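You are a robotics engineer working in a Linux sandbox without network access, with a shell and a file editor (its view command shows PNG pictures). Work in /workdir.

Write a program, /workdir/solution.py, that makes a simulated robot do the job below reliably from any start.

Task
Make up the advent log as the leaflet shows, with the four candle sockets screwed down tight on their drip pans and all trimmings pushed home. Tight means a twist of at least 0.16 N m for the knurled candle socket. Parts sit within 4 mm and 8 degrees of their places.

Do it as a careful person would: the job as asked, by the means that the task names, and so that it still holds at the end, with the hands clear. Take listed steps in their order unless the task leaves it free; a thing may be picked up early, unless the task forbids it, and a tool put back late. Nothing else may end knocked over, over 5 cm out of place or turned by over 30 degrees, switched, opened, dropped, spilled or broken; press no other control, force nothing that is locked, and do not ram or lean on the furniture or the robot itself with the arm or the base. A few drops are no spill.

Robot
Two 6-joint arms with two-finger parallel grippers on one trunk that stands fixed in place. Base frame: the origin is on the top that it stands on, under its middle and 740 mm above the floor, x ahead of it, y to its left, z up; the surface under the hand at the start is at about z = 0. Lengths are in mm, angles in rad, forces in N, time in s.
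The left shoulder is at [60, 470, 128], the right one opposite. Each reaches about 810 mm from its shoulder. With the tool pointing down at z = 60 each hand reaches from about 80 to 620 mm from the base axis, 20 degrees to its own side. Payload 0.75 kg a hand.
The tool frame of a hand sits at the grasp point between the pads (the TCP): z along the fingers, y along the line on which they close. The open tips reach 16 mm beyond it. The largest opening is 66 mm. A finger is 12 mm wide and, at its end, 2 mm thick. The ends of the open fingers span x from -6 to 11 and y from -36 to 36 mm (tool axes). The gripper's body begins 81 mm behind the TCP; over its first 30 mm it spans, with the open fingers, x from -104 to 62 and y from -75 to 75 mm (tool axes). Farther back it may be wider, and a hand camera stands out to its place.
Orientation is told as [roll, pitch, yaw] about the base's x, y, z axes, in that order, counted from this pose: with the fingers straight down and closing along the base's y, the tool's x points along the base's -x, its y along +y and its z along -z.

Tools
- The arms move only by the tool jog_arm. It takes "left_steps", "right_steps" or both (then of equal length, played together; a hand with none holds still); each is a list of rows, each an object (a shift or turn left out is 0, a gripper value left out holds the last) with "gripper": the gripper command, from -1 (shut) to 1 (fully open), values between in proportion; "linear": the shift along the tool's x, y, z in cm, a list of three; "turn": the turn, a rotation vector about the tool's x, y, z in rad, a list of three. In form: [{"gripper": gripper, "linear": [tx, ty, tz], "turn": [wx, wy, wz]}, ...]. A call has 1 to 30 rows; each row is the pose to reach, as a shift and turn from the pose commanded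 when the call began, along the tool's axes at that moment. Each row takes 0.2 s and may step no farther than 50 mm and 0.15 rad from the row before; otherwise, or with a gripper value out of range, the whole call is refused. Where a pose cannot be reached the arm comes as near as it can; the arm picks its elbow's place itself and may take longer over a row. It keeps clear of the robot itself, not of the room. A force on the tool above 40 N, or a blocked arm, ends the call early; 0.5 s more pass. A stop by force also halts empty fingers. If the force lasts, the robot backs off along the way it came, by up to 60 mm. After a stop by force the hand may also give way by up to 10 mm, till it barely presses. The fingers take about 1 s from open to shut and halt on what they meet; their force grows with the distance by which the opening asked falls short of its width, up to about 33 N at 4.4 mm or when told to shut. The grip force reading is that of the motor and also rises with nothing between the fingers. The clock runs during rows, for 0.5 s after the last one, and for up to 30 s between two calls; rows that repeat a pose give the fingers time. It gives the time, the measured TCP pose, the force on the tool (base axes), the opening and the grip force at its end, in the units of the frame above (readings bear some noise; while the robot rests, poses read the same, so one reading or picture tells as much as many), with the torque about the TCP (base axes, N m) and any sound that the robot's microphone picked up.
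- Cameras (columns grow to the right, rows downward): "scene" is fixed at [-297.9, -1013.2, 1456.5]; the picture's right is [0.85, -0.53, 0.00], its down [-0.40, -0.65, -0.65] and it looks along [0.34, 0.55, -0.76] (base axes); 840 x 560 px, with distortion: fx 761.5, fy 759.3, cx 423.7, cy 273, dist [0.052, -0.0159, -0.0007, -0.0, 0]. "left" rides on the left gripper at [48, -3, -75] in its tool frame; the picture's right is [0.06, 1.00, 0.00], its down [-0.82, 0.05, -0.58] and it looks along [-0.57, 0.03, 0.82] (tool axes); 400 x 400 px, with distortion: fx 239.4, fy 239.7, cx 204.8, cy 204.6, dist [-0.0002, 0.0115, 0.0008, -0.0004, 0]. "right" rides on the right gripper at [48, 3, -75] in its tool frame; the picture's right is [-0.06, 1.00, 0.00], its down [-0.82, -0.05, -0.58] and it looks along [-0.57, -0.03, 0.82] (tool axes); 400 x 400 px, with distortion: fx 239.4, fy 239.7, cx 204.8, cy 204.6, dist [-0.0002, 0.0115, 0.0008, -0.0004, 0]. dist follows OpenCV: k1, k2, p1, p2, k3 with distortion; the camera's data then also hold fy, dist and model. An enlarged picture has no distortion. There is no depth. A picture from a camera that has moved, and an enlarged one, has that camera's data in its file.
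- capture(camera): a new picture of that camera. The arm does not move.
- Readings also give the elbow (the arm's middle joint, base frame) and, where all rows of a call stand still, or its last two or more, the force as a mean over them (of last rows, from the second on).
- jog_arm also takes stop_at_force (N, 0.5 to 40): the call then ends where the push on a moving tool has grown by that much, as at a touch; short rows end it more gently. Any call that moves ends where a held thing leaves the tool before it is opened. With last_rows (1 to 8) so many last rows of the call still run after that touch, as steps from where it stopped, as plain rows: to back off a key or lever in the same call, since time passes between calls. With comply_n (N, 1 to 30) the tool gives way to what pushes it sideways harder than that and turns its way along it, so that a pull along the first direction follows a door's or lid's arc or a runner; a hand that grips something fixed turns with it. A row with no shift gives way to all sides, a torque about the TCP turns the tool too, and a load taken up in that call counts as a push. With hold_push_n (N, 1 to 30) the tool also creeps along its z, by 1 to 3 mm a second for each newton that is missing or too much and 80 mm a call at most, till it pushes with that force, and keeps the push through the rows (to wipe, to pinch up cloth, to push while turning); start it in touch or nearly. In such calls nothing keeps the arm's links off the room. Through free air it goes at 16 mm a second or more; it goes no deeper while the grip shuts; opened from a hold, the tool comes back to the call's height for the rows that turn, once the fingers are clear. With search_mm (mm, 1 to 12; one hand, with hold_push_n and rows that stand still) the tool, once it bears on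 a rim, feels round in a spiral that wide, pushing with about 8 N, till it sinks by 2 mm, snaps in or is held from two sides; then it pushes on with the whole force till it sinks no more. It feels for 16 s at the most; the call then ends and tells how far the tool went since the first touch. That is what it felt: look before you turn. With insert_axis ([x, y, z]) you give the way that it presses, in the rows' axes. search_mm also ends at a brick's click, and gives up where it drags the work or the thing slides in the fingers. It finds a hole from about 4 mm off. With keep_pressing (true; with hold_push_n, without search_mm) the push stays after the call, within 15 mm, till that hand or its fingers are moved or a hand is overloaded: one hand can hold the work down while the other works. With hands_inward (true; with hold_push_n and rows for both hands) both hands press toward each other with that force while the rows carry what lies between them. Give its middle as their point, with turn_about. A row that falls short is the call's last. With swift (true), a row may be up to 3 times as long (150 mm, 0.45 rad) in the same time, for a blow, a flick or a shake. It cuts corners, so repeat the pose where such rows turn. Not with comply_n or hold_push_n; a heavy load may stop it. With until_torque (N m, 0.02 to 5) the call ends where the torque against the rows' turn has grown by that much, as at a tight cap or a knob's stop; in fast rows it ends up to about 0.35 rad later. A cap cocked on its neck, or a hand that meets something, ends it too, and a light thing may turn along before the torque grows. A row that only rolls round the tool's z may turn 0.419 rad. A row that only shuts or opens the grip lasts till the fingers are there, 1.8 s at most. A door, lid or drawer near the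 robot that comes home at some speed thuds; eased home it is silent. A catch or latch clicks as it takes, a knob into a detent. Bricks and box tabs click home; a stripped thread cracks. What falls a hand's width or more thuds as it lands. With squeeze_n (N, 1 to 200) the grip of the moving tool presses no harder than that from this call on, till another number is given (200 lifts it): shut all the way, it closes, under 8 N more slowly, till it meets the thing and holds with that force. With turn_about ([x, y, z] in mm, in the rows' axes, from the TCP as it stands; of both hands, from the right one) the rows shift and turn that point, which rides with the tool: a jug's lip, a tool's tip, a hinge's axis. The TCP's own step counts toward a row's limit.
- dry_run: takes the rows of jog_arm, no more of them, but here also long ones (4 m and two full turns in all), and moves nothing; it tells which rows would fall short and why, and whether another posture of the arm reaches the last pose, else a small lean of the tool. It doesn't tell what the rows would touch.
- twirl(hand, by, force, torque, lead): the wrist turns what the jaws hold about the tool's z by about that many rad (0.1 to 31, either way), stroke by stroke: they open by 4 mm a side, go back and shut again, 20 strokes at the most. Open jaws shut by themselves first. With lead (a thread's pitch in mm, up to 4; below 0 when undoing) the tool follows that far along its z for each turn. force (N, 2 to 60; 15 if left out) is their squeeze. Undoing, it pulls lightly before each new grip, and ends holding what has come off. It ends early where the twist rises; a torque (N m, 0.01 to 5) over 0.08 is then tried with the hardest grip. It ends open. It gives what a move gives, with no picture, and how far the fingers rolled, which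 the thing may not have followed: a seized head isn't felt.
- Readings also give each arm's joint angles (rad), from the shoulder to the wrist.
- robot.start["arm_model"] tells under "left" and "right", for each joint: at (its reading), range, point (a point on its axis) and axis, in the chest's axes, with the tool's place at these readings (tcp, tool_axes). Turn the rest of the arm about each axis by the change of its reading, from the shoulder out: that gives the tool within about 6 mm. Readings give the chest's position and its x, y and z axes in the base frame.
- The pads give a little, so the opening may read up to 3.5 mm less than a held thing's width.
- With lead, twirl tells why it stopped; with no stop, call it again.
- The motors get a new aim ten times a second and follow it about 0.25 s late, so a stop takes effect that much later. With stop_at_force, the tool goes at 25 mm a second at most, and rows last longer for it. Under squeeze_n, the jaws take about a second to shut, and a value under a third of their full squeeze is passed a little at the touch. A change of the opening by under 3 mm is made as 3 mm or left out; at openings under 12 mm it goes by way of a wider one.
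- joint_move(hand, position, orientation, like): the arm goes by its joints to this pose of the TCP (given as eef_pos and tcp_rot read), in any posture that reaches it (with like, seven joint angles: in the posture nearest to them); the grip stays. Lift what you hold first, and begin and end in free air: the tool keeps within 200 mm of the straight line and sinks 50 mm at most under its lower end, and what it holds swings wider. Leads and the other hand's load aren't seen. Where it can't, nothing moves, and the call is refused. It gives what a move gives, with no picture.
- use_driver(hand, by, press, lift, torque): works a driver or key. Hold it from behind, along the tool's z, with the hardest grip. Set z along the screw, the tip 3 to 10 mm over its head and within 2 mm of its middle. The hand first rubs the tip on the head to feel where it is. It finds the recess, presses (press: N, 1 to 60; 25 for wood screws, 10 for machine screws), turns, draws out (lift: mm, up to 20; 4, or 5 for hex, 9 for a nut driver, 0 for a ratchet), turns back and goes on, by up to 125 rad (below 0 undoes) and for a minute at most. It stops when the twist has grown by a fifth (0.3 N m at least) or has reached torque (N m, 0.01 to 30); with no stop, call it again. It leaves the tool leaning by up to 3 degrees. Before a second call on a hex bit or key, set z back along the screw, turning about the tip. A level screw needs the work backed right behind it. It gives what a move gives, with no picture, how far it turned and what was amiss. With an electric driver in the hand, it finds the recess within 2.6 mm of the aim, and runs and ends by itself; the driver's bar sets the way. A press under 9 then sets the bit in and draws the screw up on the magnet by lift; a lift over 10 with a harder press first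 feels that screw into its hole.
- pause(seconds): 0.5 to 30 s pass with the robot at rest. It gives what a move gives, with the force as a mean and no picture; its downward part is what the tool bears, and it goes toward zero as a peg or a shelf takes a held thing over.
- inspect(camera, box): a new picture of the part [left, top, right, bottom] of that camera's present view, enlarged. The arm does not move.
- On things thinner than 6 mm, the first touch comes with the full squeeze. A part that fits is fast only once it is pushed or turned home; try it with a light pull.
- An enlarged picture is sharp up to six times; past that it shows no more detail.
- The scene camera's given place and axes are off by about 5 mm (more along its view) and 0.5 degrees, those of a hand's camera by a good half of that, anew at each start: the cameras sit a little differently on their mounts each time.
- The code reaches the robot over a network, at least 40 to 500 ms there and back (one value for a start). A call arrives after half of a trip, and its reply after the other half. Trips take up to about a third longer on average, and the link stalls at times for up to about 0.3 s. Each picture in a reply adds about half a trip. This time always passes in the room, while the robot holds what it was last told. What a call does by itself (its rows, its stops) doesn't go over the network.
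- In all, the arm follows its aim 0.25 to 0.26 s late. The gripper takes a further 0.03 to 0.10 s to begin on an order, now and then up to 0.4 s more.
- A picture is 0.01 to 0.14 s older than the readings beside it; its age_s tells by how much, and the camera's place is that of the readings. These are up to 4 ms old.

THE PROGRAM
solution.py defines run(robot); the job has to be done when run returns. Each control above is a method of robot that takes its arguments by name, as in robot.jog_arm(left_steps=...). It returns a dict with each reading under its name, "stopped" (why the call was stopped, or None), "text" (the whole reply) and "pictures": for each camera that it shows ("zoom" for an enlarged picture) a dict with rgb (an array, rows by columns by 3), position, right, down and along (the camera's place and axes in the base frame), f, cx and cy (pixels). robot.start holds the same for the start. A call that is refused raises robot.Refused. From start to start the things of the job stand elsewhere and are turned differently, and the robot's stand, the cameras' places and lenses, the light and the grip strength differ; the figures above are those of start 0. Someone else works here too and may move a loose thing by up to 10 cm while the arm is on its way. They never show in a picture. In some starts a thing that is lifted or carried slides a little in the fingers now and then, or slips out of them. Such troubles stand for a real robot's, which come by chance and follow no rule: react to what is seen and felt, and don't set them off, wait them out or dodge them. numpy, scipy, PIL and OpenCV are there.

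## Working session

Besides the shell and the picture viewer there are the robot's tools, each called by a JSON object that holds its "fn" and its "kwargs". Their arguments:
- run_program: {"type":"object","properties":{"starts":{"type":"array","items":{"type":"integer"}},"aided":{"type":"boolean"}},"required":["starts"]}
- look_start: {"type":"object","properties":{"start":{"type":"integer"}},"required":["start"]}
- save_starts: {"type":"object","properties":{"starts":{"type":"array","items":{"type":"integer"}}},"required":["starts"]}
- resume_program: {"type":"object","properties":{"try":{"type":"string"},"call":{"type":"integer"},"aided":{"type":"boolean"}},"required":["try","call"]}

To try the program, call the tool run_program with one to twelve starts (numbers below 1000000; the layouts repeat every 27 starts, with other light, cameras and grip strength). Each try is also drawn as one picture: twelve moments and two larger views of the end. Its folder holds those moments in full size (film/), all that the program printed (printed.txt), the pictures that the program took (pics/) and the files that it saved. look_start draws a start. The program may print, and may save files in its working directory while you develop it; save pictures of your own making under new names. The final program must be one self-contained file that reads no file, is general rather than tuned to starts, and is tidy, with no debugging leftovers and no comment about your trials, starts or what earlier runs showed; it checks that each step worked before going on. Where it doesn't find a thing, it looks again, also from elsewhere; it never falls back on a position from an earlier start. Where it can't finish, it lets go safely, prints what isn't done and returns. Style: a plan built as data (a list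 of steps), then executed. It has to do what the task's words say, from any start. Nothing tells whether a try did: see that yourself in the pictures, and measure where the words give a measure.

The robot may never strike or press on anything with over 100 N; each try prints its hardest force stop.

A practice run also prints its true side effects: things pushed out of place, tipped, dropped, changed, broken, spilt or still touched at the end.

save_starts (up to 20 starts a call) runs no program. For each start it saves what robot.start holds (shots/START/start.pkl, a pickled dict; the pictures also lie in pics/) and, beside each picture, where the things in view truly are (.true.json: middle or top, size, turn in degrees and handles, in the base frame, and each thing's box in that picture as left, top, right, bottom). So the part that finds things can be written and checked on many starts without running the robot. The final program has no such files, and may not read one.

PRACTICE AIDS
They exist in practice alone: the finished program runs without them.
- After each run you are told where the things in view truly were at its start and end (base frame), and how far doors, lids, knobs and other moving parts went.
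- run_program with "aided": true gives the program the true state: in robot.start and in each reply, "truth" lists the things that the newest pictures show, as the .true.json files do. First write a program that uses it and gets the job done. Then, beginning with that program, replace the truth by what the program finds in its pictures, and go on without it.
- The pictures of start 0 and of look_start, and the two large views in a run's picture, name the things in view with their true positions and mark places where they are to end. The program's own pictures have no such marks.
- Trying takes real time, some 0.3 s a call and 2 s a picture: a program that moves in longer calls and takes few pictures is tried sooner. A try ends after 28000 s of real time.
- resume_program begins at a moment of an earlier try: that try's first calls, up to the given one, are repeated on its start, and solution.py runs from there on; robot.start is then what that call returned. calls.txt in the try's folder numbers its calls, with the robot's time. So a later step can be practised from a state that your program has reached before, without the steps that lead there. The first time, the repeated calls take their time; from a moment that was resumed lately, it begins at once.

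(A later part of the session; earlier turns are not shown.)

View /workdir/v/a.png

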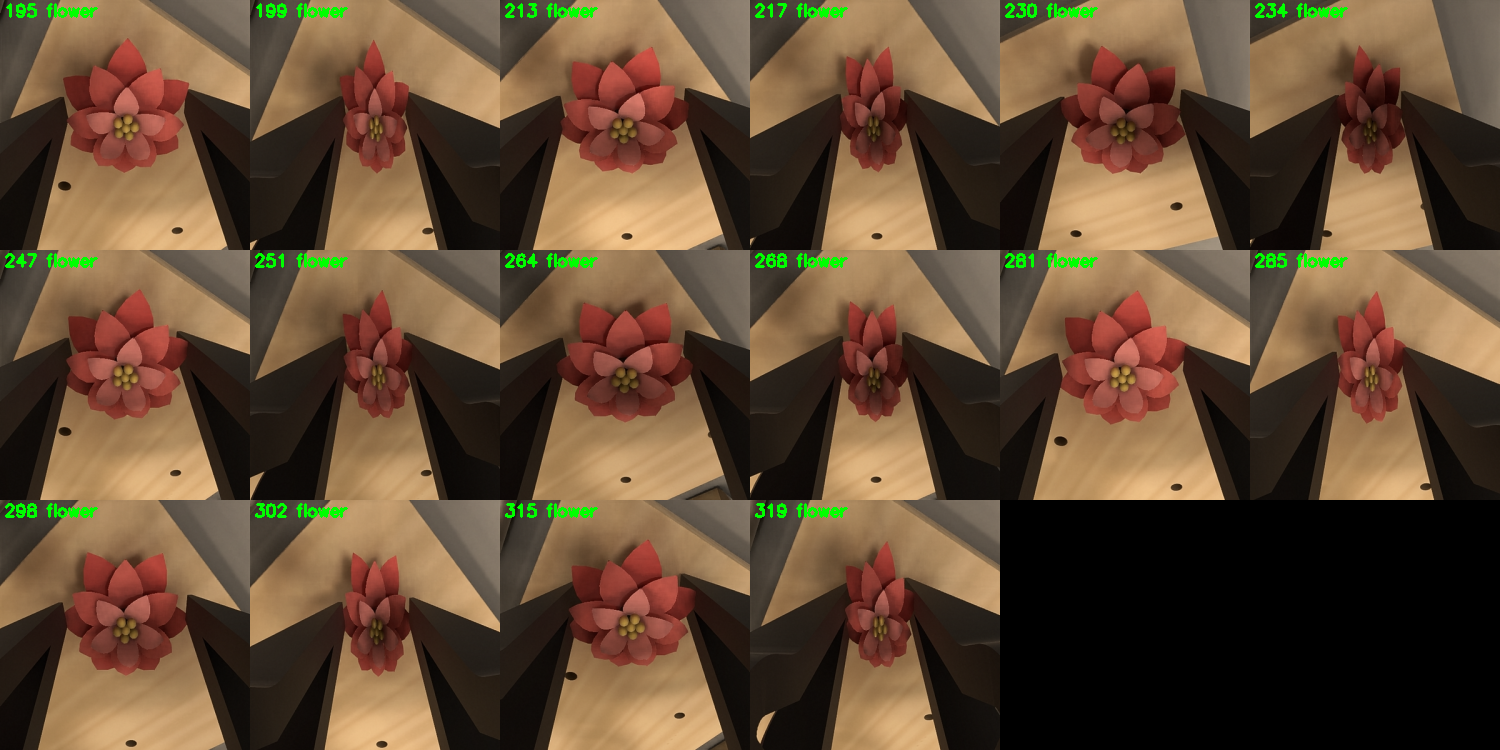

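```bash
cd /workdir && ls && wc -l src/*.py && cat build.py ed.py full.py && cat src/a_geometry.py src/c_arm.py
```

```text
__pycache__
bak
build.py
cal0.pkl
cal0.py
cal1.py
cal2.pkl
cal2.py
d.pkl
d1.py
devtools.py
ed.py
fake.py
fing.py
fit0.pkl
fr.py
full.py
holes.pkl
k1.py
k2.py
k3.py
k4.py
kin.py
lib.py
lib2.py
mont.py
obs.pkl
p1.py
pics
replay.py
rp.py
runs
self.pkl
sh.py
shots
show.py
show.sh
solution.py
src
st.py
start0
sv.py
t.py
t10.py
t11.py
t12.py
t2.py
t3.py
t4.py
t5.py
t6.py
t7.py
t8.py
t9.py
tl.sh
tr.py
v
vis0.py
x1.py
x2.py
x2b.py
x3.py
x3b.py
x4.py
xc.py
y1.py
y2.py
y3.py
y4.py
y5.py
  180 src/a_geometry.py
  110 src/b_solids.py
  255 src/c_arm.py
  113 src/d_calib.py
   96 src/e1_parts.py
  182 src/e2_fit.py
  134 src/e3_survey.py
  129 src/f_motion.py
  112 src/g_world.py
  159 src/h_grasp.py
  245 src/i_eyes.py
  300 src/j_work.py
   29 src/k_plan.py
 2044 total
import glob,sys
parts=sorted(glob.glob('/workdir/src/*.py'))
lib=''.join(open(p).read() for p in parts)
tools=open('/workdir/devtools.py').read()
open('/workdir/lib.py','w').write(lib+'\n\n'+tools.replace('def run(','def dev_run('))
if len(sys.argv)>1:
    open('/workdir/solution.py','w').write(lib.replace('def run(','def real_run(')+'\n\n'+tools+'\n\n'+open(sys.argv[1]).read())
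else:
    import re
    lib=re.sub(r'; self\.robot\.note\(.*?\) #dev',' #dev',lib)
    open('/workdir/solution.py','w').write(''.join(l for l in lib.splitlines(True) if not l.rstrip().endswith('#dev')))
def sub(f,a,b):
    f='/workdir/src/'+f;s=open(f).read();assert s.count(a)==1,(f,a,s.count(a));open(f,'w').write(s.replace(a,b))
def swap(f,a,b,new):
    "replace from marker a up to (not including) marker b"
    f='/workdir/src/'+f;s=open(f).read();assert s.count(a)==1,(f,a,s.count(a));i=s.index(a);j=s.index(b,i+1) if b else len(s);open(f,'w').write(s[:i]+new+s[j:])
def dev(robot):
    w=Worker(robot);w.calibrate();w.survey()
    for title,jobs in PLAN:
        left=w.fit_all(jobs)
        print(title,'%ds'%robot.t,'LEFT '+str([(k.name,x,y) for k,x,y in left]) if left else 'ok')
    w.recover()
    print('calls',robot.n,'troubles',sum('TROUBLE' in s for s in SAID))
import functools
import itertools
import math
from dataclasses import dataclass, field

import cv2
import numpy as np
from scipy import ndimage
from scipy.optimize import least_squares
from scipy.sparse.csgraph import dijkstra
from scipy.spatial import ConvexHull
from scipy.spatial.transform import Rotation

# ---------------------------------------------------------------- geometry

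X, Y, Z = np.eye(3)
DOWN = np.diag([-1.0, 1.0, -1.0])
rad = np.radians


class Trouble(Exception):
    """A step did not work out."""


def norm(v):
    return np.linalg.norm(v, axis=-1)


def unit(v):
    v = np.asarray(v, float)
    return v / np.maximum(norm(v), 1e-12)[..., None]


def turn(vector):
    """Rotation matrix of a rotation vector, or of each one in a stack."""
    vector = np.array(vector, float)
    if vector.ndim == 1:
        return cv2.Rodrigues(vector)[0]
    return Rotation.from_rotvec(vector).as_matrix()


def turn_vector(matrix):
    return Rotation.from_matrix(matrix).as_rotvec()


def turn_onto(a, b):
    """The least rotation that takes direction a to direction b."""
    axis = np.cross(a, b)
    if norm(axis) < 1e-9:
        axis = np.cross(a, [0.3, 0.5, 0.8])
    return turn(unit(axis) * angle_between(a, b))


def angle_between(a, b):
    return np.arccos(np.clip(np.sum(unit(a) * unit(b), -1), -1, 1))


def frame(rotation=np.eye(3), position=(0, 0, 0)):
    """A 4 x 4 pose, or a stack of them."""
    rotation, position = np.asarray(rotation, float), np.asarray(position, float)
    pose = np.zeros(np.broadcast_shapes(rotation.shape[:-2], position.shape[:-1]) + (4, 4))
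    pose[..., :3, :3], pose[..., :3, 3], pose[..., 3, 3] = rotation, position, 1
    return pose


def inverse(pose):
    back = np.swapaxes(pose[..., :3, :3], -1, -2)
    return frame(back, -(back @ pose[..., :3, 3:])[..., 0])


def apply(pose, points):
    """Points given in a pose's axes, in the outer frame."""
    points = np.asarray(points, float)
    if points.ndim == 1:
        return pose[..., :3, :3] @ points + pose[..., :3, 3]
    return points @ np.swapaxes(pose[..., :3, :3], -1, -2) + pose[..., None, :3, 3]


def shifted(pose, shift):
    return frame(pose[..., :3, :3], pose[..., :3, 3] + shift)


def nudged(pose, change):
    """The pose shifted by change[:3] and turned about its origin by change[3:]."""
    return frame(turn(change[3:6]) @ pose[:3, :3], pose[:3, 3] + change[:3])


def flat(x, y, yaw, z=0.0):
    return frame(turn(Z * yaw), (x, y, z))


def between(a, b, fractions):
    """Poses on the straight way from a to b."""
    t = np.asarray(fractions, float)[:, None]
    spin = turn_vector(b[:3, :3] @ a[:3, :3].T)
    return frame(turn(t * spin) @ a[:3, :3], a[:3, 3] + t * (b[:3, 3] - a[:3, 3]))


# -------------------------------------------------------------- kinematics

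SIDES = {"left": 1, "right": -1}
JOINT_AXES = (2, 1, 1, 2, 1, 2)
LINKS = np.array([[0, 0, 0], [0, 0, 0], [59.55, 0, 300], [0, 0, 200], [0, 0, 100], [0, 0, 104.8]])
TOOL_LENGTH = 95.0
LINK_MASSES = (0.8, 0.32, 0.41, 0.12, 0.55)


class Chain:
    """One arm's joints: waist, shoulder, elbow, forearm roll, wrist pitch, wrist roll."""

    def __init__(self, name, start):
        model = start["arm_model"][name]
        self.shoulder = np.round(np.add(start["chest position"], model["point"][1]))
        self.footing = np.eye(3)
        self.signs = np.where(np.equal(JOINT_AXES, 2), -SIDES[name], 1)
        limits = np.delete(np.array(model["range"]), 2, 0) * self.signs[:, None]
        self.low, self.high = limits.min(1), limits.max(1)

    def from_reading(self, angles):
        return np.delete(np.asarray(angles, float), 2) * self.signs

    def to_reading(self, q):
        return np.insert(q * self.signs, 2, 0.0)

    def forward(self, q):
        """The tool pose, and each joint's place and axis."""
        q = np.asarray(q, float)
        rotation = np.broadcast_to(self.footing, q.shape[:-1] + (3, 3))
        place, places, axes = self.shoulder, [], []
        for j, k in enumerate(JOINT_AXES):
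            place = place + rotation @ LINKS[j]
            places.append(place)
            axes.append(rotation[..., k])
            a, b = (k + 1) % 3, (k + 2) % 3
            cos, sin = np.cos(q[..., j, None]), np.sin(q[..., j, None])
            old, rotation = rotation, rotation.copy()
            rotation[..., a] = cos * old[..., a] + sin * old[..., b]
            rotation[..., b] = cos * old[..., b] - sin * old[..., a]
        tool = frame(rotation, place + rotation[..., 2] * TOOL_LENGTH)
        return tool, np.stack(places, -2), np.stack(axes, -2)

    def tool(self, q):
        return self.forward(q)[0]

    def solve(self, tool, like=None):
        """Joint angles for tool poses, with the wrist as in `like`; NaN beyond reach."""
        rotation = self.footing.T @ tool[..., :3, :3]
        wrist = (tool[..., :3, 3] - self.shoulder) @ self.footing - rotation[..., 2] * (LINKS[5, 2] + TOOL_LENGTH)
        upper, fore = norm(LINKS[2]), LINKS[3, 2] + LINKS[4, 2]
        crook = math.atan2(LINKS[2, 0], LINKS[2, 2])
        cos = (norm(wrist) ** 2 - upper ** 2 - fore ** 2) / (2 * upper * fore)
        bend = np.arccos(np.where(np.abs(cos) < 1, cos, np.nan))
        waist = np.arctan2(wrist[..., 1], wrist[..., 0])
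        lean = (np.arctan2(norm(wrist[..., :2]), wrist[..., 2])
                - np.arctan2(fore * np.sin(bend), upper + fore * np.cos(bend)))
        cw, sw, cp, sp = np.cos(waist), np.sin(waist), np.cos(lean + bend), np.sin(lean + bend)
        forearm = np.stack([np.stack([cw * cp, sw * cp, -sp], -1), np.stack([-sw, cw, 0 * cw], -1),
                            np.stack([cw * sp, sw * sp, cp], -1)], -2)
        m = forearm @ rotation
        roll = np.arctan2(m[..., 1, 2], m[..., 0, 2])
        flip = np.where(np.cos(roll - (0 if like is None else like[..., 3])) < 0, -1, 1)
        return np.stack([waist, lean - crook, bend + crook,
                         np.arctan2(flip * m[..., 1, 2], flip * m[..., 0, 2]),
                         flip * np.arccos(np.clip(m[..., 2, 2], -1, 1)),
                         np.arctan2(flip * m[..., 2, 1], -flip * m[..., 2, 0])], -1)

    def load(self, q):
        """The torque that gravity puts on each joint (N m)."""
        _, places, axes = self.forward(q)
        centres = (places[..., 1:, :] + places[..., [2, 3, 4, 5, 5], :]) / 2
        torque = np.zeros(np.shape(q))
        for link, mass in enumerate(LINK_MASSES):
            lever = centres[..., link, None, :] - places[..., :link + 2, :]
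            axis = axes[..., :link + 2, :]
            moment = axis[..., 1] * lever[..., 0] - axis[..., 0] * lever[..., 1]
            torque[..., :link + 2] += moment * mass * 9.81e-3
        return torque

    def within_limits(self, q, spare):
        return np.all((q > self.low + spare) & (q < self.high - spare), -1)

# --------------------------------------------------------------------- arms

OPEN = 66.0
STRETCHED = 0.7
FULL_SQUEEZE = 200
USUAL_ANGLES = np.array([0, 0.2, 1.4, 0, 1.4, 0])
STIFFNESS = np.array([140.0, 220, 300, 70, 40, 10])


class Arm:
    """A soft arm. Poses are true ones: joint errors and friction are taken out here.

    `q` holds the joint readings and `aim` the angles last commanded.
    """

    def __init__(self, robot, name):
        self.robot, self.name, self.side = robot, name, SIDES[name]
        self.told, self.chain = Chain(name, robot.start), Chain(name, robot.start)
        self.zero, self.flex, self.gain = np.zeros((3, 6))
        self.partner = self.held = self.grip = None
        self.width = 0.0
        self.read(robot.start)
        self.aim = self.q.copy()
        self.learnt = np.zeros((2, 6))
        picture = robot.start["pictures"][name]
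        self.lens = picture["f"], picture["cx"], picture["cy"], picture["rgb"].shape[0]
        self.told_mount = frame(turn(Z * -0.06 * self.side) @ turn(Y * -0.6126) @ turn(Z * np.pi / 2),
                                (47.7, -2.8 * self.side, -75.0))
        self.mount = self.told_mount.copy()
        self.grey = np.array([0.1, 0.1])

    def read(self, reply):
        joints = self.chain.from_reading(reply[self.name + "_joint angles"])
        facing = Rotation.from_euler("xyz", reply[self.name + "_tcp_rot"]).as_matrix() @ DOWN
        self.q = self.agreed(joints, frame(facing, reply[self.name + "_eef_pos"]), 0.5)
        self.gap = reply[self.name + "_finger_gap"]
        self.force = np.array(reply[self.name + "_wrist_force"])
        self.torque = np.array(reply[self.name + "_ft_torque"])
        self.reply = reply
        if self.held:
            self.held.pose = self.pose @ self.grip

    def call(self, control, **arguments):
        try:
            reply = getattr(self.robot, control)(**arguments)
        except self.robot.Refused as why:
            raise Trouble(f"the {self.name} arm refused {control}: {why}") from None
        self.read(reply)
        if self.partner:
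            self.partner.read(reply)

    def agreed(self, q, tool, weight):
        """Joint readings, bettered by a reading of the tool's pose."""
        change = self.told.solve(tool, q) - q
        return q + weight * change if np.all(np.abs(change) < rad(1.0)) else q

    def true_angles(self, q=None):
        q = self.q if q is None else q
        return q + self.error(q)

    def read_angles(self, true):
        return true - self.error(true - self.zero)

    def error(self, q):
        return self.zero + self.gain * (q - USUAL_ANGLES) + self.flex * self.told.load(q)

    @property
    def pose(self):
        return self.chain.tool(self.true_angles())

    @property
    def camera(self):
        return self.pose @ self.mount

    def lead(self, q, heading):
        """How far the aim must lie from q for joints that slide that way (-1 to 1)."""
        load = self.chain.load(q)[..., 1, None]
        shoulder = np.eye(6)[1]
        rising = rad([0.19, 0.35, 0.10, 0.20, 0.20, 0.22] - 0.09 * load * shoulder) + self.learnt[0]
        falling = rad([-0.19, -0.70, -0.86, -0.15, -0.35, -0.22] - 0.285 * load * shoulder) + self.learnt[1]
        return (rising + falling) / 2 + heading * (rising - falling) / 2

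    def learn(self, heading):
        """Take each joint's friction from where a free move has just left it."""
        surprise = np.clip(self.aim - self.q - self.lead(self.q, heading), -rad(0.3), rad(0.3))
        self.learnt += 0.45 * surprise * np.array([heading > 0, heading < 0])
        self.learnt = np.clip(self.learnt, -rad(0.6), rad(0.6))

    def swing(self, true):
        """Go by the joints to these true angles, through free air.

        Where that is refused, or an arm at full stretch reads its own friction as a force, go on row by row.
        """
        goal = self.read_angles(true)
        aim = goal + self.lead(goal, np.clip((goal - self.q) / rad(0.5), -1, 1))
        tool = self.told.tool(aim)
        try:
            self.call("joint_move", hand=self.name, position=tool[:3, 3].tolist(),
                      orientation=Rotation.from_matrix(tool[:3, :3] @ DOWN).as_euler("xyz").tolist(),
                      like=self.chain.to_reading(aim).tolist())
        except Trouble:
            pass
        else:
            self.aim = aim
            if not (self.q[2] < STRETCHED and "force" in (self.reply["stopped"] or "")):
                return self.check()
            self.resync()
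        self.command(list(np.linspace(self.aim, aim, 3 + int(14 * np.abs(aim - self.aim).max()))[1:]))

    def check(self):
        """Make sure that the last move went as it was told."""
        stopped = self.reply["stopped"]
        if stopped and "left the tool" in stopped:
            self.held = None
        if stopped or np.abs(self.q - self.aim).max() > rad(12):
            self.resync()
            raise Trouble(f"the {self.name} arm {stopped or 'did not follow'}")

    def resync(self):
        """Reckon the aim anew after a call that has changed it by itself."""
        self.aim = self.q + self.lead(self.q, 0)

    def command(self, aims, **options):
        """Run through these commanded joint angles, one a row, or more rows where the step is long."""
        while aims:
            tools = [self.told.tool(self.aim)]
            while aims and len(tools) <= 30:
                step = inverse(tools[-1]) @ self.told.tool(aims[0])
                share = 1 / max(1.0, norm(step[:3, 3]) / 35, norm(turn_vector(step[:3, :3])) / 0.12)
                self.aim = aims.pop(0) if share == 1 else self.aim + share * (aims[0] - self.aim)
                tools.append(self.told.tool(self.aim))
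            self.jog([{"linear": (step[:3, 3] / 10).tolist(), "turn": turn_vector(step[:3, :3]).tolist()}
                      for step in inverse(tools[0]) @ np.array(tools[1:])], **options)
            self.check()

    def jog(self, rows, **options):
        self.call("jog_arm", **{self.name + "_steps": rows}, **options)

    def path(self, *targets, step=12.0):
        """Joint readings along the straight ways from pose to pose, or None if the arm cannot follow them."""
        poses = [self.pose]
        for target in targets:
            length = norm(target[:3, 3] - poses[-1][:3, 3])
            swivel = norm(turn_vector(target[:3, :3] @ poses[-1][:3, :3].T))
            count = max(1, math.ceil(length / step), math.ceil(swivel / 0.07))
            poses += list(between(poses[-1], target, np.arange(1, count + 1) / count))
        path = [self.true_angles()]
        for pose in poses[1:]:
            path.append(self.chain.solve(pose, path[-1]))
        path = self.read_angles(np.array(path))
        if self.chain.within_limits(path[1:], 0.0).all() and np.abs(np.diff(path, axis=0)).max() < 0.6:
            return path
        return None

    def glide(self, *targets, step=12.0, free=True, **options):
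        """Go straight from pose to pose in rows of `step` mm, with the friction made up for."""
        path = self.path(*targets, step=step)
        if path is None:
            raise Trouble(f"the {self.name} arm cannot reach there")
        aims, aim, at, heading = [], self.aim, path[0], np.zeros(6)
        for goal in path[1:]:
            moving = np.abs(goal - at) > rad(0.06)
            heading = np.where(moving, np.sign(goal - at), heading)
            aim = np.where(moving, goal + self.lead(goal, heading), aim)
            at = np.where(moving, goal, at)
            aims.append(aim)
        self.command(aims + aims[-1:], **options)
        if free:
            self.learn(heading)

    def withdraw(self, *shifts):
        """Move off by the first of these shifts that the arm can make."""
        for shift in shifts:
            if self.path(shifted(self.pose, shift), step=6.0) is not None:
                return self.glide(shifted(self.pose, shift), step=6.0, free=False)

    def roll_to(self, angle, step=0.4, **options):
        """Turn the wrist alone; tells whether it got there without a stop on torque."""
        while abs(angle - self.aim[5]) > 1e-6:
            by = np.clip(angle - self.aim[5], -29 * step, 29 * step)
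            self.aim = self.aim + by * np.eye(6)[5]
            self.jog([{"turn": [0, 0, float(t)]} for t in np.linspace(0, by, 2 + int(abs(by) / step))[1:]], **options)
            if self.reply["stopped"] and options:
                say('  roll stop', extra(self.reply), 'aim-q', np.degrees(self.aim - self.q), 'lead', np.degrees(self.lead(self.q, 0))) #dev
                self.resync()
                return False
            self.check()
        return True

    @property
    def twist(self):
        """The torque against a turn of the wrist (N m)."""
        return -self.torque @ self.told.tool(self.q)[:3, 2]

    def relax(self):
        """Aim where the joints are in balance, so that they neither creep nor press."""
        self.command([self.q + self.lead(self.q, 0)])

    def press(self, pose, point, force):
        """Aim at a pose, and lean on it with a force straight down through a point."""
        true = self.chain.solve(pose, self.true_angles())
        _, places, axes = self.chain.forward(true)
        q = self.read_angles(true)
        aim = q + self.lead(q, 0) - np.cross(axes, point - places)[:, 2] * force / 1000 / STIFFNESS
        self.command([(self.aim + aim) / 2] + [aim] * 3)

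    def fingers(self, gap, squeeze=FULL_SQUEEZE):
        """Set the opening (mm); gives the opening that is reached."""
        self.jog([{"gripper": float(np.clip(2 * gap / OPEN - 1, -1, 1))}], squeeze_n=squeeze)
        return self.gap

    def look(self, point=None, radius=0.0):
        """A picture of the whole view, or enlarged about a ball of this radius."""
        f, cx, cy, size = self.lens
        box = [0, 0, size, size]
        if point is not None:
            x, y, depth = apply(inverse(self.camera), point)
            half = int(np.clip(f * radius / max(depth, 1) * (1 + (x * x + y * y) / depth ** 2) ** 0.5, 45, size / 2))
            u, v = (int(np.clip(c + f * t / max(depth, 1), half, size - half)) for c, t in ((cx, x), (cy, y)))
            box = [u - half, v - half, u + half, v + half]
        picture = self.robot.inspect(camera=self.name, box=box)["pictures"]["zoom"]
        return View(picture, self)


def given_camera(picture):
    u, _, vt = np.linalg.svd(np.stack([picture["right"], picture["down"], picture["along"]], 1))
    return frame(u @ vt, picture["position"])


class View:
    """A picture from a hand camera, with the joint readings at which it was taken."""

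    def __init__(self, picture, arm):
        self.rgb = np.asarray(picture["rgb"])
        self.f, self.centre = picture["f"], np.array([picture["cx"], picture["cy"]]) - 0.5
        self.arm, self.gap, self.maps = arm, arm.gap, None
        self.q = arm.agreed(arm.q, given_camera(picture) @ inverse(arm.told_mount), 1.0)
        self.place()

    def place(self):
        self.tool = self.arm.chain.tool(self.arm.true_angles(self.q))
        self.pose = self.tool @ self.arm.mount

    def project(self, points):
        local = (np.asarray(points, float) - self.pose[:3, 3]) @ self.pose[:3, :3]
        return self.centre + self.f * local[..., :2] / np.maximum(local[..., 2:], 1.0)

    def rays(self, pixels):
        plane = (np.asarray(pixels, float) - self.centre) / self.f
        return unit(np.concatenate([plane, np.ones_like(plane[..., :1])], -1)) @ self.pose[:3, :3].T

    def on_level(self, pixels, height):
        rays, eye = self.rays(pixels), self.pose[:3, 3]
        return eye + rays * (height - eye[2]) / np.minimum(rays[..., 2:], -1e-3)
```

```bash
cd /workdir && cat src/e1_parts.py src/f_motion.py
```

```text
# -------------------------------------------------------------------- parts

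BRASS, RED, GREEN, SCALES, WOOD, PLANK, PAPER, CREASE = range(8)
NEAR, FAR, ROUND = 1, -1, 0


class Kind:
    """A sort of thing, as convex pieces stacked along its z from the foot: (material, profile or corners).

    `middle` is the height and `size` the radius of its coloured body, `rests` the tilts at which it
    may lie (degrees), `grips` the (height, width) at which it may be held, the best first. A dish is
    told by its `circles` instead of its outline: (height, radius, the half that shows, material).
    """

    def __init__(self, name, pieces, middle=0.0, size=0.0, rests=(), grips=(), seen=None, circles=()):
        self.name, self.middle, self.size, self.rests, self.grips = name, Z * middle, size, rests, grips
        self.materials = [material for material, _ in pieces]
        self.colour = self.materials[-1]
        fine, coarse = ([rings(shape, count) if len(shape[0]) == 2 else np.array(shape, float) for shape in shapes]
                        for shapes, count in (([seen] if seen else [s for _, s in pieces], 40),
                                              ([s for _, s in pieces], 12)))
        self.pieces, self.solids = fine, [Solid(corners) for corners in coarse]
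        self.circles = circles
        self.corners = np.concatenate(coarse)
        self.height = self.corners[:, 2].max()
        self.balls = np.c_[self.corners, np.zeros(len(self.corners))]


def star_point(k, centre=68.0, long=24.0, short=10.3, half=5.0):
    angles = 2 * np.pi * (k + np.array([-0.5, 0, 0.5, 0])) / 5
    return [(r * np.sin(a), y, centre + r * np.cos(a)) for a, r in zip(angles, (short, long, short, 0))
            for y in (-half, half)]


def slab(name, length, width, thickness):
    corners = list(itertools.product((-length / 2, length / 2), (-width / 2, width / 2), (thickness, 0)))
    return Kind(name, [(PLANK, corners)], thickness, seen=corners[::2])


STEM = [(WOOD, [(0, 1.7), (3, 3), (18, 3)]), (WOOD, [(18, 7.4), (27, 7.4)])]
STEM_GRIPS = [(22.0, 14.8), (10.0, 6.0)]
BALL = [(43 - 14.8 * np.cos(a), 14.8 * np.sin(a)) for a in np.linspace(0.2, 3.0, 11)]
PAN = Kind("drip pan", [(BRASS, [(0, 8), (4, 27), (11, 27)])], 6, 27, (0, 30), [(7.5, 54.0)],
           circles=[(11, 26.7, FAR, BRASS), (11, 26.4, NEAR, CREASE), (4.2, 27, NEAR, CREASE), (3.8, 25, FAR, CREASE),
                    (1.5, 3.35, ROUND, CREASE)])
SOCKET = Kind("socket", [(BRASS, [(0, 8.1), (10.5, 8.1)]), (BRASS, [(10.5, 8.3), (14.3, 13), (23, 13.7), (35, 13.1)])],
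              21, 14, (90, 0, 180), [(23.0, 27.4), (4.0, 16.2)])
CANDLE = Kind("candle", [(RED, [(0, 10.5), (91.5, 10.5), (102, 1.5)])], 58, 11, (0, 90), [(56.0, 21.0)])
TREE = Kind("tree", STEM + [(GREEN, [(36, 15.5), (38.5, 16), (93.5, 1.7)])], 54, 13, (0, 104, 40),
            [(40.0, 32.0)] + STEM_GRIPS)
STAR = Kind("star", STEM + [(WOOD, [(27, 3), (58, 3)])] + [(BRASS, star_point(k)) for k in range(5)], 68, 14,
            (0, 92, 40), [(70.0, 10.0), (38.0, 6.0)] + STEM_GRIPS)
CONE = Kind("pine cone", STEM + [(SCALES, [(27.5, 12), (33.5, 16.8), (43, 17.6), (57, 13.7), (67, 5.3)])], 46, 17,
            (0, 90, 40, 118), [(42.0, 35.0)] + STEM_GRIPS)
BAUBLE = Kind("bauble", STEM + [(RED, BALL)], 43, 14, (0, 73, 40), [(43.0, 29.6)] + STEM_GRIPS)
FLOWER = Kind("poinsettia", STEM + [(RED, [(35, 6), (41, 23.6), (48, 13)])], 42, 22, (0, 58, 150),
              [(41.0, 50.0)] + STEM_GRIPS)
STOCK = {PAN: 4, SOCKET: 4, CANDLE: 4, TREE: 2, STAR: 1, CONE: 2, BAUBLE: 2, FLOWER: 1}
LEFT_BOARD, RIGHT_BOARD = slab("left board", 275, 192, 18), slab("right board", 275, 168, 18)
CARD = [(x, y, z) for x, z in ((0, 0), (148.5, 258)) for y in (-210, 210)]
LEAFLET = Kind("leaflet", [(PAPER, CARD + [(x + 5, y, z) for x, y, z in CARD]),
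                           (PAPER, [(x, y, z) for x, z in ((0, 0), (148.5, 258), (200, 0)) for y in (-120, 120)])], seen=CARD)


@dataclass(eq=False)
class Part:
    """A thing in its pose. It is `sure` once it has been seen from close by, and has a `home` once it is fitted."""
    kind: Kind
    pose: np.ndarray
    score: float = 0.0
    quality: float = 0.0
    bias: float = 0.0
    sure: bool = False
    home: bool = False

    @property
    def middle(self):
        return apply(self.pose, self.kind.middle)

    @property
    def foot(self):
        return self.pose[:3, 3]

    @property
    def axis(self):
        return self.pose[:3, 2]

    @property
    def tilt(self):
        return angle_between(self.axis, Z)

    @property
    def solids(self):
        return [solid.at(self.pose) for solid in self.kind.solids]


# ------------------------------------------------------------------- moving

TABLE = block((-400, -900, -100), (1100, 900, 0))
FIXTURES = [TABLE, Solid(rings([(0, 56), (700, 56)], 8)), block((745, -900, 0), (1100, 900, 900))] + [
    Solid(rings(profile, 8) + (60, 470 * side, 0)) for side in SIDES.values()
    for profile in ([(0, 112), (22, 112)], [(0, 75), (150, 75)])]


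def arm_solids(arm):
    """The forearm, hand and fingers of an arm as it stands."""
    tool, places, axes = arm.chain.forward(arm.true_angles())
    forearm = FOREARM.at(frame(turn_onto(Z, axes[3]), places[2]))
    return [forearm] + [solid.at(tool) for solid in BODY] + finger_solids(tool, arm.gap)


def room_for(arm, q, solids, gap=None, load=None, limit=30.0):
    """The clearance of the arm, its hand and the balls of a load, at each set of joint angles."""
    tool, places, _ = arm.chain.forward(np.atleast_2d(q))
    balls = hand_balls(arm.gap if gap is None else gap)
    if load is not None:
        balls = np.concatenate([balls, load])
    t = np.linspace(0, 1, 8)[:, None]
    points = np.concatenate([apply(tool, balls[:, :3]), places[:, 2:3] * (1 - t) + places[:, 4:5] * t], 1)
    return clearance(points, np.r_[balls[:, 3], np.full(8, 34.0)], solids, limit)


def solve_all(arm, tools, spare=0.1):
    """Joint angles for each tool pose, in both wrist postures: (index of the pose, angles)."""
    both = [arm.chain.solve(tools, np.full(6, roll)) for roll in (0, np.pi)]
    q, index = np.concatenate(both), np.tile(np.arange(len(tools)), 2)
    good = arm.chain.within_limits(q, spare) & (q[:, 2] > 0.4) & (np.abs(q[:, 4]) > 0.25) & (np.abs(q[:, 3]) < 2.0)
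    return index[good], q[good]


def effort(a, b):
    return np.abs(a - b) @ (1.0, 1.0, 0.7, 0.6, 0.4, 0.25)


def clear_swing(arm, a, b, solids, load, least):
    """Whether the joints can go straight from a to b."""
    q = np.linspace(a, b, 3 + int(25 * effort(a, b)))
    return all(room_for(arm, some, solids, load=load, limit=21.0).min() >= least
               for some in (q[1::3], np.delete(q, np.s_[1::3], 0)))


def stages(arm, a, b):
    """A swing, split into stages on which the tool neither strays nor sags much."""
    points = arm.chain.tool(np.linspace(a, b, 15))[:, :3, 3]
    stray = norm(points - np.linspace(points[0], points[-1], 15)).max()
    if stray < 150 and points[:, 2].min() > points[[0, -1], 2].min() - 35:
        return [b]
    return stages(arm, a, (a + b) / 2) + stages(arm, (a + b) / 2, b)


def refuges(arm, q):
    """Postures near q through which an arm may get out of a tight spot."""
    tool = arm.chain.tool(q)
    inward = unit((arm.chain.shoulder - tool[:3, 3]) * (1, 1, 0))
    across = np.cross(Z, inward)
    ways = unit([Z, Z + inward, inward, inward + across, inward - across, across + 0.3 * Z, 0.3 * Z - across,
                 -tool[:3, 2], -(tool @ arm.mount)[:3, 2]])
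    moved = arm.chain.solve(shifted(tool, np.r_[50 * ways, 130 * ways]), q)
    return np.r_[moved, [q - rad([0, 25, 0, 0, 0, 0]), [q[0], -0.5, 1.7, *q[3:]], [q[0], -0.5, 1.7, 0, 1.6, q[5]]]]


def route(arm, goal, solids, load=None):
    """Joint-space way points to the goal that keep clear of everything."""
    start = arm.true_angles()
    nodes = np.r_[refuges(arm, start), refuges(arm, goal)]
    nodes = np.r_[[start, goal], nodes[arm.chain.within_limits(nodes, 0.06)]]
    room = room_for(arm, nodes, solids, load=load)
    for wish in (20.0, 10.0):
        least = min(wish, room[:2].min() - 2.0)
        costs = (0.3 + effort(nodes[:, None], nodes)) * np.outer(room >= least, room >= least)
        checked = set()
        while True:
            lengths, before = dijkstra(costs, indices=1, return_predecessors=True)
            if np.isinf(lengths[0]):
                break
            way = [0]
            while way[-1] != 1:
                way.append(before[way[-1]])
            for a, b in set(zip(way, way[1:])) - checked:
                if not clear_swing(arm, nodes[a], nodes[b], solids, load, least):
                    costs[a, b] = costs[b, a] = 0
                    break
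                checked.add((a, b))
            else:
                return [stage for a, b in zip(way, way[1:]) for stage in stages(arm, nodes[a], nodes[b])]
    raise Trouble(f"no clear way for the {arm.name} arm")


def viewpoints(arm, target, directions, distances, solids, marks=None):
    """Clear joint angles from which the hand's camera sees the target: (angles, unit vectors to the camera)."""
    eyes = (target + np.asarray(directions)[:, None] * np.asarray(distances, float)[:, None]).reshape(-1, 3)
    for mark in [target] if marks is None else marks:
        if len(eyes):
            eyes = eyes[~hidden(mark, eyes, [solid for solid in solids if solid.distance(mark) > 0])]
    rolls = turn(np.outer(np.arange(8) * np.pi / 4, Z))
    along = unit(target - eyes)
    cameras = camera_pose(eyes, target, np.cross(along, np.cross(along, [0.02, 0.01, 1.0])))
    cameras = (cameras[:, None] @ frame(rolls @ turn(X * -0.22))).reshape(-1, 4, 4)
    index, q = solve_all(arm, cameras @ inverse(arm.mount))
    return q, cameras[index, :3, 3]


def first_clear(arm, q, cost, solids, least, **options):
    """The index of the cheapest joint angles that leave enough room, or None."""
    order = np.argsort(cost)
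    for begin in range(0, len(order), 60):
        batch = order[begin:begin + 60]
        good = room_for(arm, q[batch], solids, limit=least + 1.0, **options) >= least
        if good.any():
            return batch[good.argmax()]
    return None


def dome(elevations, count=16):
    """Unit vectors all round, at these elevations (degrees)."""
    azimuth, elevation = np.meshgrid(np.arange(count) * 2 * np.pi / count, rad(elevations))
    return np.stack([np.cos(azimuth) * np.cos(elevation), np.sin(azimuth) * np.cos(elevation),
                     np.sin(elevation)], -1).reshape(-1, 3)


def load_of(arm):
    """The corners of what an arm holds, as balls in its tool's axes."""
    return None if arm.held is None else np.pad(apply(arm.grip, arm.held.kind.corners), ((0, 0), (0, 1)))
```

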